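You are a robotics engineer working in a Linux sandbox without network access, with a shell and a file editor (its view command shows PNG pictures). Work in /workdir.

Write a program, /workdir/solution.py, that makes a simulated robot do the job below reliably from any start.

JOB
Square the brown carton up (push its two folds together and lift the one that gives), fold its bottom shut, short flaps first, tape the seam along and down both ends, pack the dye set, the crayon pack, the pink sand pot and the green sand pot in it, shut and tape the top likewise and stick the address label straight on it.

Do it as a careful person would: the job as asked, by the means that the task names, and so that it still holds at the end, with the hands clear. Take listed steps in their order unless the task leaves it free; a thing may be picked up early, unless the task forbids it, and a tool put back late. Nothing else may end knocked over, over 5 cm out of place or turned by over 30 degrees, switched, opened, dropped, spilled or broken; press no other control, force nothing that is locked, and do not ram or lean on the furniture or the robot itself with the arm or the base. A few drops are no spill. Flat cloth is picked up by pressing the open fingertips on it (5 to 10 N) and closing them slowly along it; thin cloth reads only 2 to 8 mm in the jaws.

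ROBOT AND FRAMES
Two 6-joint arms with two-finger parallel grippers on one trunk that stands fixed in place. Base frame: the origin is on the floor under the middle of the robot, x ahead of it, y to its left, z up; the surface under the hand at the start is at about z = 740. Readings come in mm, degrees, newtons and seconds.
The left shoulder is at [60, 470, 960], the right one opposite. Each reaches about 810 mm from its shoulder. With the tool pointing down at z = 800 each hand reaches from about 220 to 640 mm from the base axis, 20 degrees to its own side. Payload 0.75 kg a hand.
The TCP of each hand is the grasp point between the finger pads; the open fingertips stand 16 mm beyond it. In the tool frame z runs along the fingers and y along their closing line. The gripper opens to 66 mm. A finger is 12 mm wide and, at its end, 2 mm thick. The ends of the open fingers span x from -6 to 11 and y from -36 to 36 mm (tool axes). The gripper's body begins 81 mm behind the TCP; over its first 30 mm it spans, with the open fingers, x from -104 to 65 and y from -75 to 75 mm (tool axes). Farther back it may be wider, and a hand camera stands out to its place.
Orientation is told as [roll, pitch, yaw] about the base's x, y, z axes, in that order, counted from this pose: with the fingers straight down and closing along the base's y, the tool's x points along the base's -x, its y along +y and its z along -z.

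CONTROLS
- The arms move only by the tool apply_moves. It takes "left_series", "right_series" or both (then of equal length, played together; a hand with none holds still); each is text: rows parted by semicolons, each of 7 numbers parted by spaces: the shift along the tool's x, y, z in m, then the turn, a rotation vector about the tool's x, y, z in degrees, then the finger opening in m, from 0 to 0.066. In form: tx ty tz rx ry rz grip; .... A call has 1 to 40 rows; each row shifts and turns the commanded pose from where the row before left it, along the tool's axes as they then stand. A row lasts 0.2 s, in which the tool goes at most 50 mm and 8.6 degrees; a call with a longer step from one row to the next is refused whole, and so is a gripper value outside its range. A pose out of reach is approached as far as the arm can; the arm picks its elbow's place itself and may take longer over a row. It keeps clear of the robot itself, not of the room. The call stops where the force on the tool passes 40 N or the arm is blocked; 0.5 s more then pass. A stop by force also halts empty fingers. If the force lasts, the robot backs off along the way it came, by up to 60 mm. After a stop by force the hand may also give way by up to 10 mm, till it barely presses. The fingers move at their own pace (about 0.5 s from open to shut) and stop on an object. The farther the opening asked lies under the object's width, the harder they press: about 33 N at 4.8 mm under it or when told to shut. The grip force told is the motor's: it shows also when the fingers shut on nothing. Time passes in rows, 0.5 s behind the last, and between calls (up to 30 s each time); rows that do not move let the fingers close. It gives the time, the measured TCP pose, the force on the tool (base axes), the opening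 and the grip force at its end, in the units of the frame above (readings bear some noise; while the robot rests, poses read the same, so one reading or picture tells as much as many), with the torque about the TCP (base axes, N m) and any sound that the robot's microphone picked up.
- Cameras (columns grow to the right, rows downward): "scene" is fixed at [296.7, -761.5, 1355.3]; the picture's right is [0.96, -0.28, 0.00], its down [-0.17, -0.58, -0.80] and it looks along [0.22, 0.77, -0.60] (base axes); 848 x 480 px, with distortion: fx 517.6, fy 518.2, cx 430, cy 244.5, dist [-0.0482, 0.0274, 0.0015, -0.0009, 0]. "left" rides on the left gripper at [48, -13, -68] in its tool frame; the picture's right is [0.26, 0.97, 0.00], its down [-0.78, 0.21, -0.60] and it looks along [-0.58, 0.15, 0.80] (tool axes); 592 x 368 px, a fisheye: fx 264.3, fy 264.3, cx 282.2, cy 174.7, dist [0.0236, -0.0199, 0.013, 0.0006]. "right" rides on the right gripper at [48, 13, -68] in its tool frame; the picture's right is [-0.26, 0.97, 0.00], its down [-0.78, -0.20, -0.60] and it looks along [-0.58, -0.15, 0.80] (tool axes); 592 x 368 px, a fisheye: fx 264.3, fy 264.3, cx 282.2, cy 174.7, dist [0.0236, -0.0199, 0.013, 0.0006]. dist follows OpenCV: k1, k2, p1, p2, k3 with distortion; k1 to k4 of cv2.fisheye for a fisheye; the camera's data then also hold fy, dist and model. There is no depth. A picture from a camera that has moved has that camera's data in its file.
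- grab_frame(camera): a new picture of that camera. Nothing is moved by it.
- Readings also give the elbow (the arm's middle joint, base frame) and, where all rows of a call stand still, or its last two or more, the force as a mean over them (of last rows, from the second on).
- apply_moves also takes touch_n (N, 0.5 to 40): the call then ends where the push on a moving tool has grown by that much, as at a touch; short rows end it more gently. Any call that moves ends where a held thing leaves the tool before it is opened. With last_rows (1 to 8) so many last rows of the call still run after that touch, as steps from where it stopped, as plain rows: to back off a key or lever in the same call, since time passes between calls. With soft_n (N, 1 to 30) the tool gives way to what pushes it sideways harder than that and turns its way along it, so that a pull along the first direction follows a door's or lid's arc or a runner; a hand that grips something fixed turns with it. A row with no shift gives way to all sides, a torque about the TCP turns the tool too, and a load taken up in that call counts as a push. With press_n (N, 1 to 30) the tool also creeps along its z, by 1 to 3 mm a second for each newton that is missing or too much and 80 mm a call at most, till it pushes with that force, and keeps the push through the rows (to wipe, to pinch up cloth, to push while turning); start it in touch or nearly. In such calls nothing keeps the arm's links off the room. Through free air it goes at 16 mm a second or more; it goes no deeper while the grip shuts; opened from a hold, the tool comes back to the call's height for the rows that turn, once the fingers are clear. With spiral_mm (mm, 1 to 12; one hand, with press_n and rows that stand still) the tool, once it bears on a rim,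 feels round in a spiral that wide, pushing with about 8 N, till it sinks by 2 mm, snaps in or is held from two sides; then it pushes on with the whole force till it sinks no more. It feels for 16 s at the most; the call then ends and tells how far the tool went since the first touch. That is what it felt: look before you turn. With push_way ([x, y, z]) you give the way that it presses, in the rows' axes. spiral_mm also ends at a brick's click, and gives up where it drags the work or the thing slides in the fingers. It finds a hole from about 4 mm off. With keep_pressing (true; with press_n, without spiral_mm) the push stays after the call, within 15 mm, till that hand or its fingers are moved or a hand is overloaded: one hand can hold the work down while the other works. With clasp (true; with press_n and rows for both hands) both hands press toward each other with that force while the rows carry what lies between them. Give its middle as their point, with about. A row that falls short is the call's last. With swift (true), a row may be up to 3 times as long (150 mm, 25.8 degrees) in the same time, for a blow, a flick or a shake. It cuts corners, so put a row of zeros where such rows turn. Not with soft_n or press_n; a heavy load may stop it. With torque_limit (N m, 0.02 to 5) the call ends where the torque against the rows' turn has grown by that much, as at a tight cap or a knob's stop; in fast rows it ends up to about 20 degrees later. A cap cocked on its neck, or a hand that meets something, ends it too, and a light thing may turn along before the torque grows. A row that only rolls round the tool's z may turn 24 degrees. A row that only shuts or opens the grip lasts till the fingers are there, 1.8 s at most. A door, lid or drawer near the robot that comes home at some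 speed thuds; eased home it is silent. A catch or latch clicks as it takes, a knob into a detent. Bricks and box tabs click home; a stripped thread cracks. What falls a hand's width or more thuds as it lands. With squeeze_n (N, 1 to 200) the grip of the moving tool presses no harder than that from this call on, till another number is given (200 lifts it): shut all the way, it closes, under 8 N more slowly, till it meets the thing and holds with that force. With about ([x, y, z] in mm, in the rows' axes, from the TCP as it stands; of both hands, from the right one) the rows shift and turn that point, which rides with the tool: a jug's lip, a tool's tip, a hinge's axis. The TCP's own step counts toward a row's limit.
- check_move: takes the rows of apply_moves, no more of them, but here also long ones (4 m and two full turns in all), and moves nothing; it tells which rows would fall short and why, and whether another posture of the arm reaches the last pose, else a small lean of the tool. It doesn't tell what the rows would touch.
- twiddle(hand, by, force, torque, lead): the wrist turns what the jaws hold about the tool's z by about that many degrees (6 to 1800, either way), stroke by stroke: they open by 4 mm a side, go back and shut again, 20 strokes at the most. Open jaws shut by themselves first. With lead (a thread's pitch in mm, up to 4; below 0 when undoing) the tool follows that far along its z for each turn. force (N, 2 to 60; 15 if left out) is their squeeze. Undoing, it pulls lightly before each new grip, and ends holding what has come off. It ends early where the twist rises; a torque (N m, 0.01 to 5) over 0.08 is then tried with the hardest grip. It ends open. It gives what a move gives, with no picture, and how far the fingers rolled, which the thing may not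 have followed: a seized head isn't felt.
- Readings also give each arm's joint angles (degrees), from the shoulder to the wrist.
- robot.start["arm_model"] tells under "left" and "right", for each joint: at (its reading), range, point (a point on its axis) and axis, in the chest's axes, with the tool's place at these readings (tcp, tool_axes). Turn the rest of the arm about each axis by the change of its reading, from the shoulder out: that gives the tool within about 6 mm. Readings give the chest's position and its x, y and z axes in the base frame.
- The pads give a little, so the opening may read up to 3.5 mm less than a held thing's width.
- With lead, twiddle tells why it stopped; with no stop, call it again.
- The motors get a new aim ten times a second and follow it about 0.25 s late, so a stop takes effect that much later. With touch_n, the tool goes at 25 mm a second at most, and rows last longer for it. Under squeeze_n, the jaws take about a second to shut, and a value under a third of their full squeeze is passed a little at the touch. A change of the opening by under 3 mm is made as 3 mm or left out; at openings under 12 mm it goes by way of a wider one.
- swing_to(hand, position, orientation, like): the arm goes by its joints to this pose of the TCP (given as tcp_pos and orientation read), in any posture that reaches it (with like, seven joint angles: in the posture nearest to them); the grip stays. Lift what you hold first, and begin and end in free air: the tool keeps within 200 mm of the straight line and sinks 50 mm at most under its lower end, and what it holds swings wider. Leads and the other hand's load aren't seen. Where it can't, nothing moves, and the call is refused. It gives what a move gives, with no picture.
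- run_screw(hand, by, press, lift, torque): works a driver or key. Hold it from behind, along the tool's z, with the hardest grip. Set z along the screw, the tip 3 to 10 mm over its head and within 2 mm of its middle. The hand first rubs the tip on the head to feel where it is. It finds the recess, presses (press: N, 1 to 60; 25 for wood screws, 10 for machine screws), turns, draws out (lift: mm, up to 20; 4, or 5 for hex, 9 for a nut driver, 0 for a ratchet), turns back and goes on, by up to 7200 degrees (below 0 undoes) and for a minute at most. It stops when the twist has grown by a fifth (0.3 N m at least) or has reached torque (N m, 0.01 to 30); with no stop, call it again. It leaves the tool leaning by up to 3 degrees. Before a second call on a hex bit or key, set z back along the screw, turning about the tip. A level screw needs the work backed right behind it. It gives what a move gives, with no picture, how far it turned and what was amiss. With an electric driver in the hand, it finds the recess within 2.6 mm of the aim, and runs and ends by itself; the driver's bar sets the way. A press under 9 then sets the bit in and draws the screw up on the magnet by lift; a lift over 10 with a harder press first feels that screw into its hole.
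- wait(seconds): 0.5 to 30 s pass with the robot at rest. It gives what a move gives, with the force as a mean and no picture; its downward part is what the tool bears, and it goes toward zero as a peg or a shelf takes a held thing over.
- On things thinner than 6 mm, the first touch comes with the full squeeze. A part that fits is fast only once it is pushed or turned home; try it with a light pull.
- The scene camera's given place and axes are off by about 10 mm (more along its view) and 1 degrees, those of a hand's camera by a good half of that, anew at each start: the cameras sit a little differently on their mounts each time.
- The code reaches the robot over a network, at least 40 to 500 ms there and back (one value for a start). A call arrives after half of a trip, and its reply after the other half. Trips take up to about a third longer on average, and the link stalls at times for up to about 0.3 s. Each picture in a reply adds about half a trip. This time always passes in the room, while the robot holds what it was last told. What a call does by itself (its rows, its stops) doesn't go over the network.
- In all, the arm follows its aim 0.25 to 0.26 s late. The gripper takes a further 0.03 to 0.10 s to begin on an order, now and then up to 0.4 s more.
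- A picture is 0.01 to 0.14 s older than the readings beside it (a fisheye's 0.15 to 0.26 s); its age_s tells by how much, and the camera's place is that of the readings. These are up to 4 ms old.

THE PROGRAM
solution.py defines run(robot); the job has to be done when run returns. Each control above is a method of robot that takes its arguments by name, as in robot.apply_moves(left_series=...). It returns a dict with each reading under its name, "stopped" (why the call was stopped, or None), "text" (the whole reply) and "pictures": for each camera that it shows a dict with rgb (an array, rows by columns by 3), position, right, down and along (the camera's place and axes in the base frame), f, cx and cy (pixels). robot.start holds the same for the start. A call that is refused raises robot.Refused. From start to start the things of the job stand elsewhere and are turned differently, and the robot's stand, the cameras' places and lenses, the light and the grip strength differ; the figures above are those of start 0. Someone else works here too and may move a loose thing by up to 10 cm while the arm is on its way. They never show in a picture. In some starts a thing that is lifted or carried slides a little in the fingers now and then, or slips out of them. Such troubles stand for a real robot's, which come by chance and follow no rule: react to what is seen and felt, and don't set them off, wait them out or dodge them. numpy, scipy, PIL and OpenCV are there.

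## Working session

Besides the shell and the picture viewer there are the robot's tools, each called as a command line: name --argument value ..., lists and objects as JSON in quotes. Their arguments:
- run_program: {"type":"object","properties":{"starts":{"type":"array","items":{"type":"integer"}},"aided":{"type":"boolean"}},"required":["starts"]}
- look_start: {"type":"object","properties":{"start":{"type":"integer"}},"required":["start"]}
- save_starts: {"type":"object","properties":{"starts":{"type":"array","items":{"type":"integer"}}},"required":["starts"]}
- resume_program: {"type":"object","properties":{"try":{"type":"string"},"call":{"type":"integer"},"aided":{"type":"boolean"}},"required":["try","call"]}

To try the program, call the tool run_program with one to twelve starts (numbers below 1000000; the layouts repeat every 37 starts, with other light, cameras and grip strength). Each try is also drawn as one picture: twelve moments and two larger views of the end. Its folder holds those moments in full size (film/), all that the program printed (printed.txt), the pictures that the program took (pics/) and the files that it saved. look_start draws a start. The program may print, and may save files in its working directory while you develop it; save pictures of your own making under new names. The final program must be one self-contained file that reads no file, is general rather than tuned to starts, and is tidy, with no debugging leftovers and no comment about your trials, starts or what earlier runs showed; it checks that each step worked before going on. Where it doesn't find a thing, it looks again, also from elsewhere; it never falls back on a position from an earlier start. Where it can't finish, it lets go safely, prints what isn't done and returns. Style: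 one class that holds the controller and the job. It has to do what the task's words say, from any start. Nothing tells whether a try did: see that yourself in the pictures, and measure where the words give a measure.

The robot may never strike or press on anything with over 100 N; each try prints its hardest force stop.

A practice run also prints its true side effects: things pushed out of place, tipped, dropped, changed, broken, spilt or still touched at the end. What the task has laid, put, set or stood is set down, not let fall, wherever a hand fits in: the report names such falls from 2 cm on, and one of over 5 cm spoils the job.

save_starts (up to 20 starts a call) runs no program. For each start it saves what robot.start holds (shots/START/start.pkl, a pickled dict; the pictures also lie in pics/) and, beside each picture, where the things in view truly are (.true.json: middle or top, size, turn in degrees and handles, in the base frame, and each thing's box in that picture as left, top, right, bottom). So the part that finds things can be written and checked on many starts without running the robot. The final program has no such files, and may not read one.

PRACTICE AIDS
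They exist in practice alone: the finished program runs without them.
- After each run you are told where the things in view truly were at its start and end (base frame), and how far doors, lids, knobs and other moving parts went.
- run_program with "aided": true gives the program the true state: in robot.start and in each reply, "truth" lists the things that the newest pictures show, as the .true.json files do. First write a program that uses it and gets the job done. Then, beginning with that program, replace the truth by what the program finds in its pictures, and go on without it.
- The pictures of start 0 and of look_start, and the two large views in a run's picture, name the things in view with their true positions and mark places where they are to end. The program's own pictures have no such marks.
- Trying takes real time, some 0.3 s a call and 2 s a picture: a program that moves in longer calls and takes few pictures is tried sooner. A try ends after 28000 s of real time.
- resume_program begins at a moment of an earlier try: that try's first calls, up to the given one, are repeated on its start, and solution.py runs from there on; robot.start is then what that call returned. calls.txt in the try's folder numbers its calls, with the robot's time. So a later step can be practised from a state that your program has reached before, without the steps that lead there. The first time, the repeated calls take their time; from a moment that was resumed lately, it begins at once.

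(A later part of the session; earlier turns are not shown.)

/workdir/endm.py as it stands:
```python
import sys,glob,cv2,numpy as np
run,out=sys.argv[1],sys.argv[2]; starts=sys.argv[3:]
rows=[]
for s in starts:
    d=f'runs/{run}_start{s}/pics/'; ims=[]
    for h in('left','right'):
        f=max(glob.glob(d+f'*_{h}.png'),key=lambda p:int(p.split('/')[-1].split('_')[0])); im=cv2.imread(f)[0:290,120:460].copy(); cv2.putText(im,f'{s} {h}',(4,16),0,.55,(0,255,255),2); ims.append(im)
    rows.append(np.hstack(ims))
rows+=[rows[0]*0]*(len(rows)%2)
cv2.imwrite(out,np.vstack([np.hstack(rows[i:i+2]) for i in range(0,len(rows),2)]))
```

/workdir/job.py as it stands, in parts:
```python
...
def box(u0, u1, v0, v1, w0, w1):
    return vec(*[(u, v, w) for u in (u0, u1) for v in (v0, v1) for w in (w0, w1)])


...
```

View /workdir/v/z1.png

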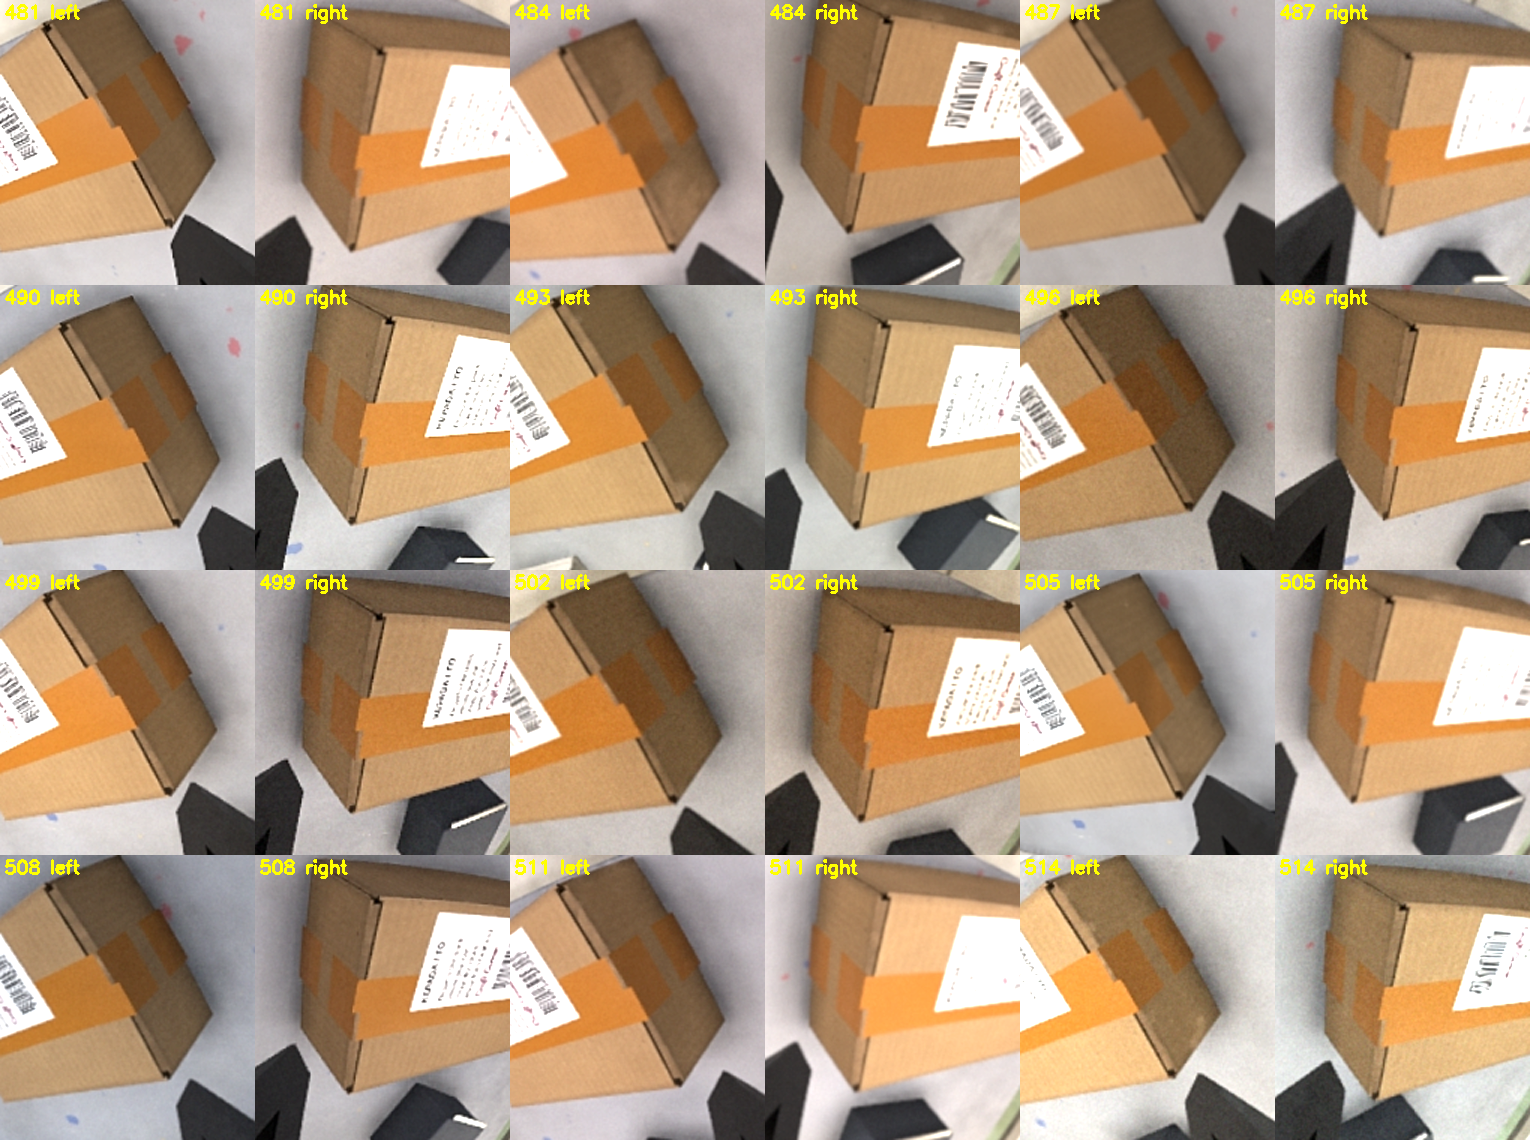

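```bash
cd /workdir && export OMP_NUM_THREADS=1; cat > bot.py <<'E'
"""the pictures of the taped bottom before the turn, of the goods in the open carton, and of the top before the label"""
import sys,glob,cv2,re,numpy as np
run=sys.argv[1]; B=[]; I=[]; T=[]
num=lambda f:int(f.split('/')[-1].split('_')[0])
def crop(f,s,box,k=1.25):
    im=np.clip(cv2.imread(f)[box[0]:box[1],box[2]:box[3]]*k,0,255).astype('uint8'); cv2.putText(im,s+':'+str(num(f)),(4,16),0,.5,(0,255,255),2); return im
for s in sys.argv[2:]:
    F=sorted(glob.glob(f'runs/{run}_start{s}/pics/*.png'),key=num); H=''.join(f.split('_')[-1][0] for f in F)
    a=list(re.finditer('l{8,}',H))[-1].start(); g=list(re.finditer('l{5,}',H))[-1].end()-1
    B+=[crop(F[a-4],s,(0,260,140,430)),crop(F[a-3],s,(0,260,150,440))]; I.append(crop(F[g],s,(20,200,190,370),1.5))
sheet=lambda I,n:np.vstack([np.hstack(I[i:i+n]) for i in range(0,len(I),n)])
cv2.imwrite('v/b.png',sheet(B,6)); cv2.imwrite('v/p.png',cv2.resize(sheet(I,4),None,fx=2,fy=2,interpolation=cv2.INTER_CUBIC))
E
S="481 484 487 490 493 496 499 502 505 508 511 514"; python3 bot.py 112 $S; python3 endm.py 112 v/e1.png 481 484 487 490 493 496;  python3 endm.py 112 v/e2.png 499 502 505 508 511 514
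```

```text
(no output)
```

View /workdir/v/b.png

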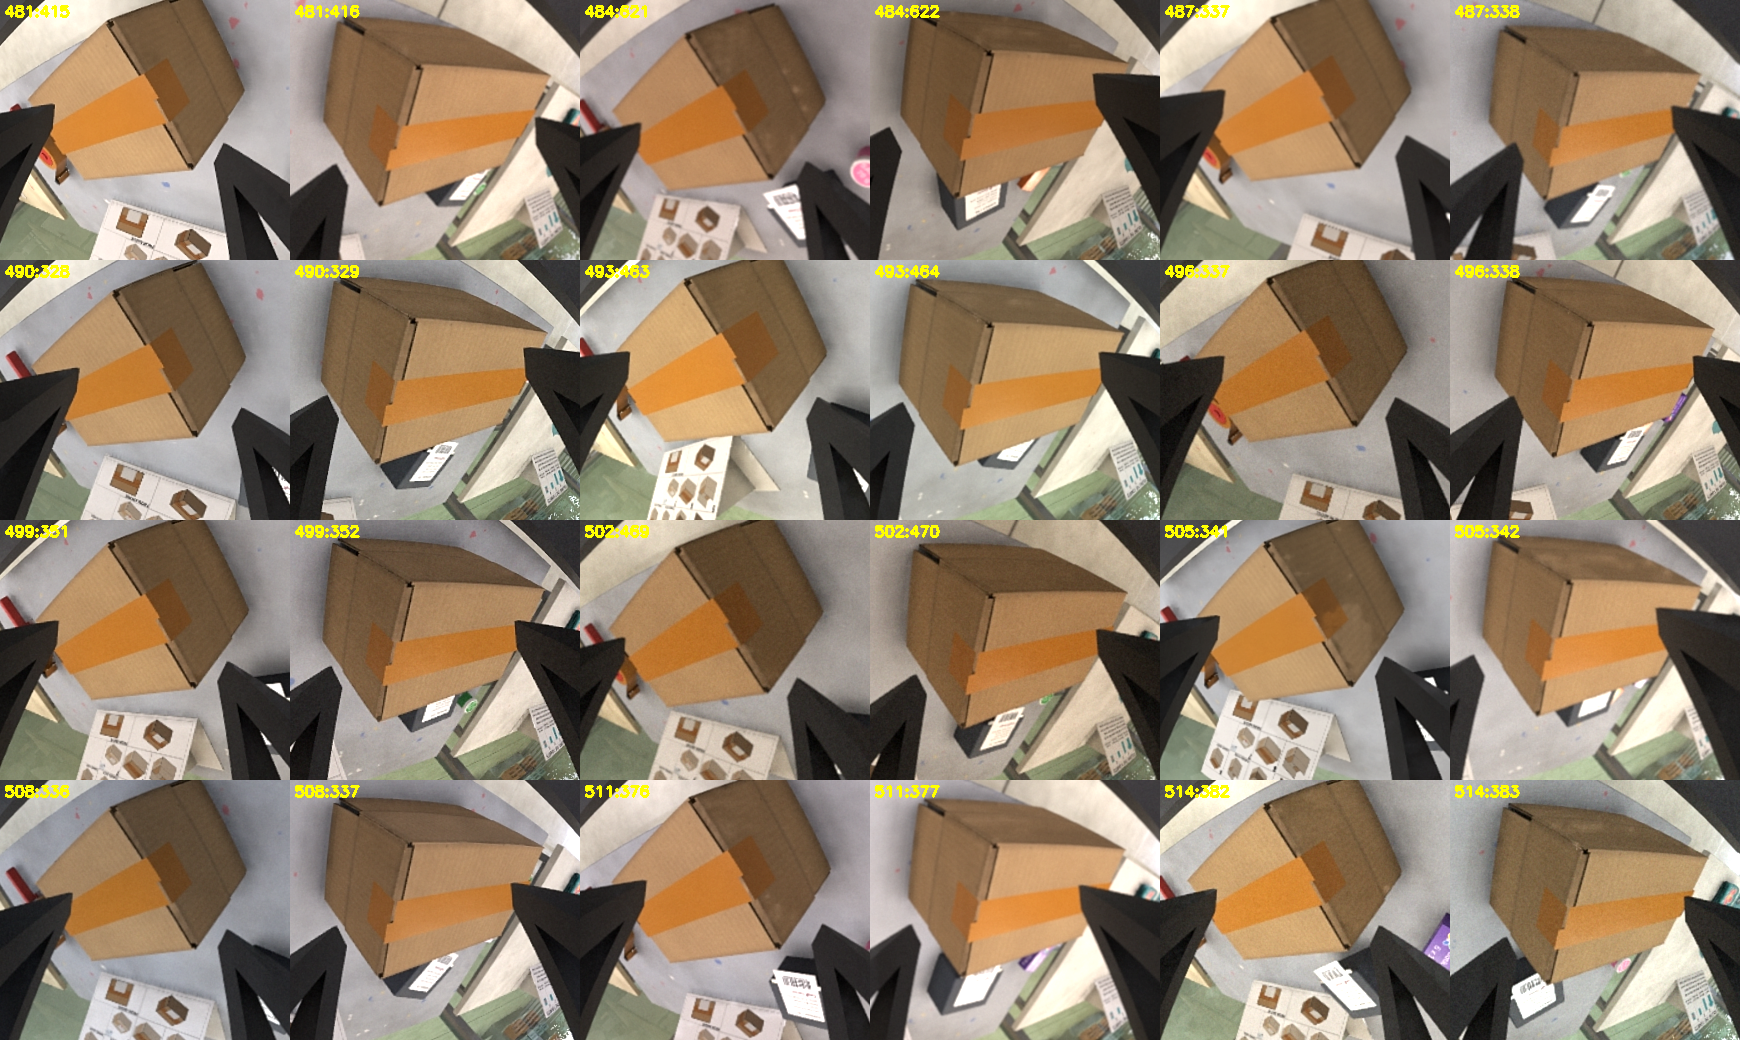

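View /workdir/v/p.png

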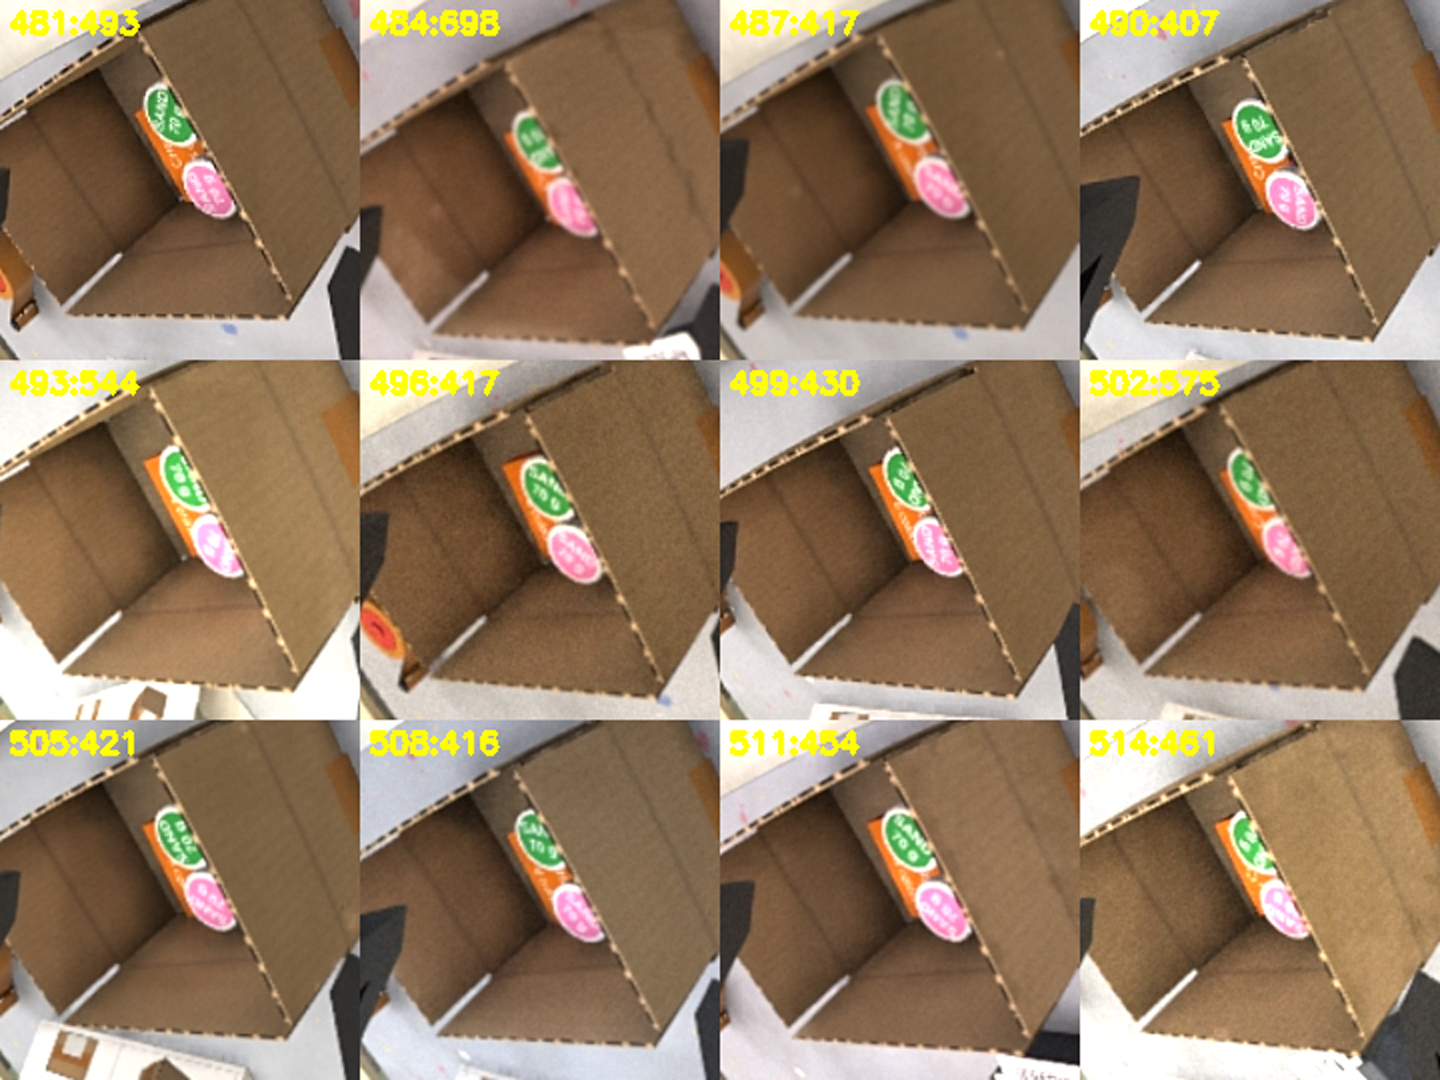

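View /workdir/v/e1.png

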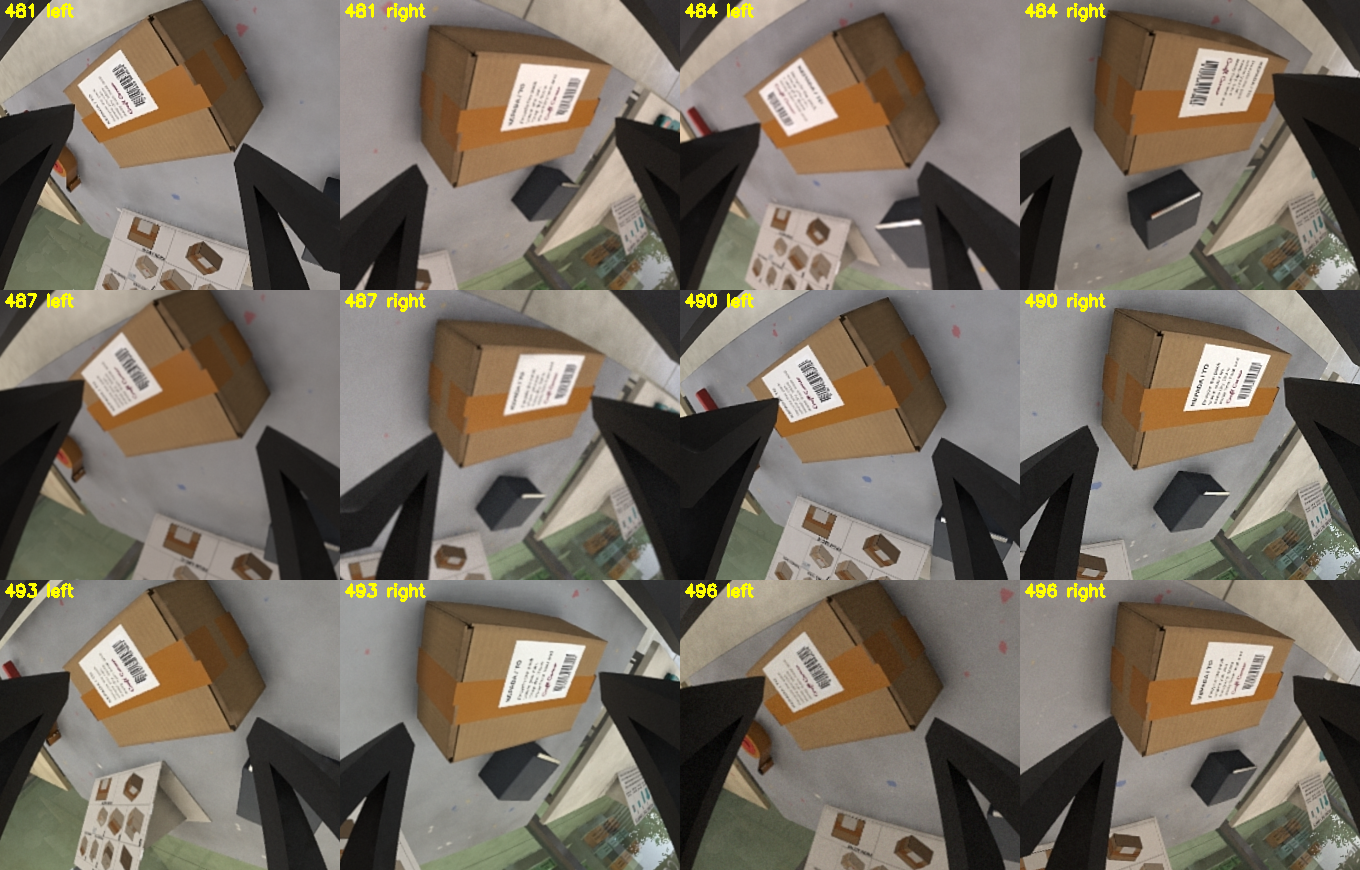

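View /workdir/v/e2.png

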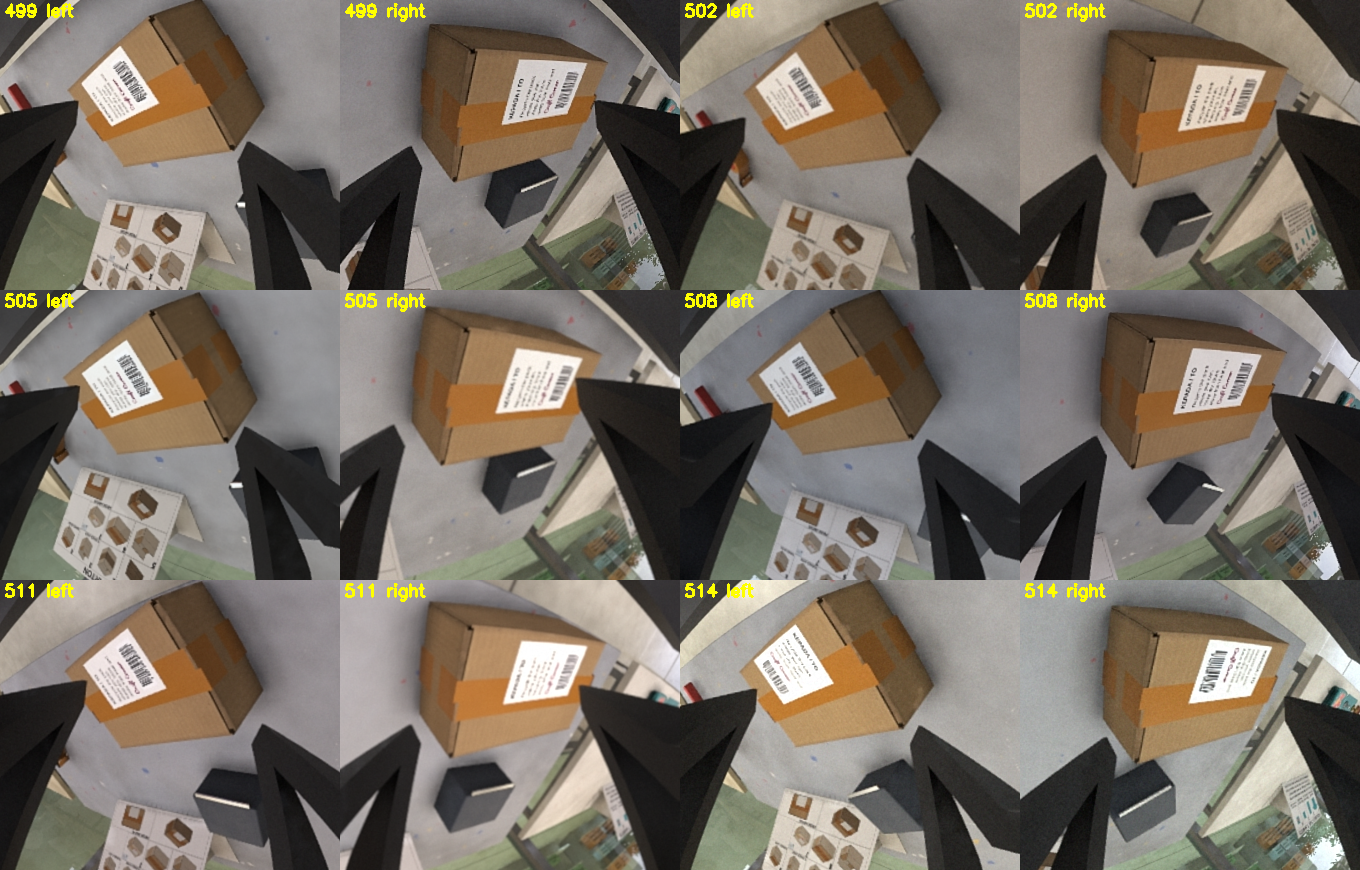

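```bash
cd /workdir && export OMP_NUM_THREADS=1; sed -e "s/crop(F\[g\],s,(20,200,190,370),1.5)/crop(F[g+1],s,(20,200,200,380),1.5)/" bot.py > bot2.py; python3 bot2.py 112 481 484 487 490 493 496 499 502 505 508 511 514; cmp solution.py runs/112_start514/solution.py && echo "same as run"; cp solution.py final_112.py; grep -n "open(\|pickle\|truth\|imwrite\|^import\|^from\|^class\|^def run\|print(" solution.py; cat runs/112_start*/printed.txt | cut -c1-200 | sed 's/stopped in row [0-9]* //' | sort | uniq -c
```

```text
same as run
6:from itertools import product
8:import cv2
9:import numpy as np
10:from scipy import ndimage, sparse
11:from scipy.spatial.transform import Rotation
255:class Packer:
1474:    def find_open(self):
1488:                self.find_open()
1608:            print(f"That didn't work: {trouble}")
1741:        self.find_open()
1760:        print("Not done: " + ", ".join(name for name, _ in steps) if steps else "The carton is packed, taped and labelled.")
1764:def run(robot):
      2 That didn't work: (left hand): the held thing left the tool; the commanded pose is now the measured one
     12 That didn't work: (right hand): the held thing left the tool; the commanded pose is now the measured one
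      2 That didn't work: the crayon pack sits badly in the fingers
      2 That didn't work: the fold doesn't give
      1 That didn't work: the pink sand pot sits badly in the fingers
      2 That didn't work: the tape gun has slid in the fingers
      2 That didn't work: the tape has a gap
     12 The carton is packed, taped and labelled.
```

View /workdir/v/p.png

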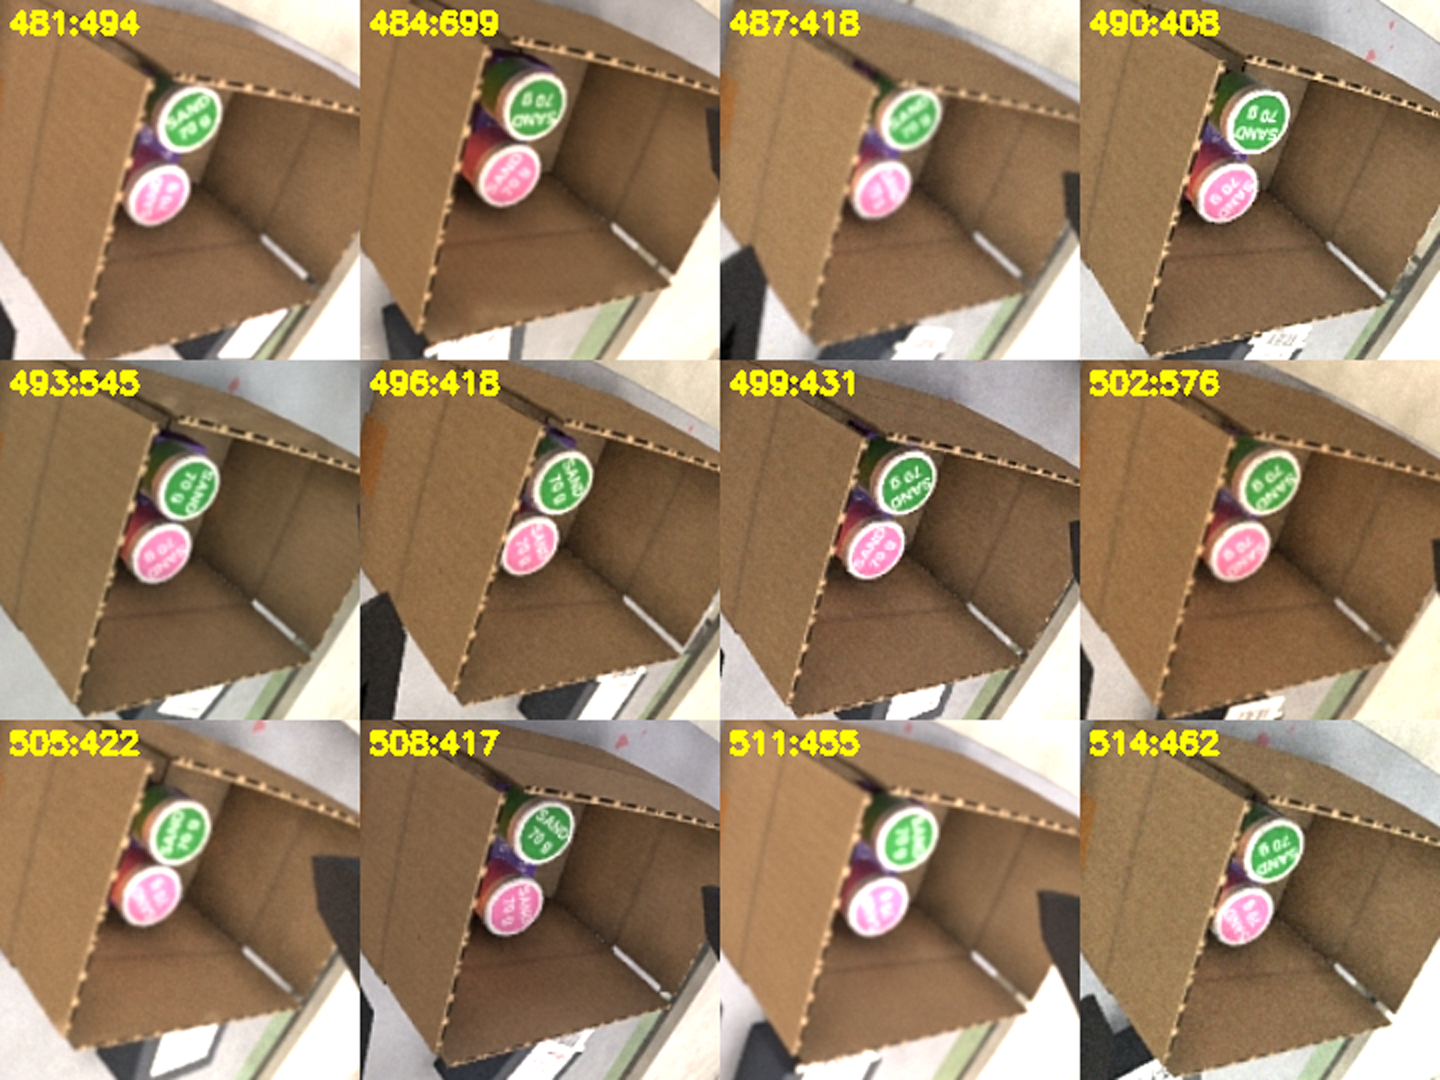

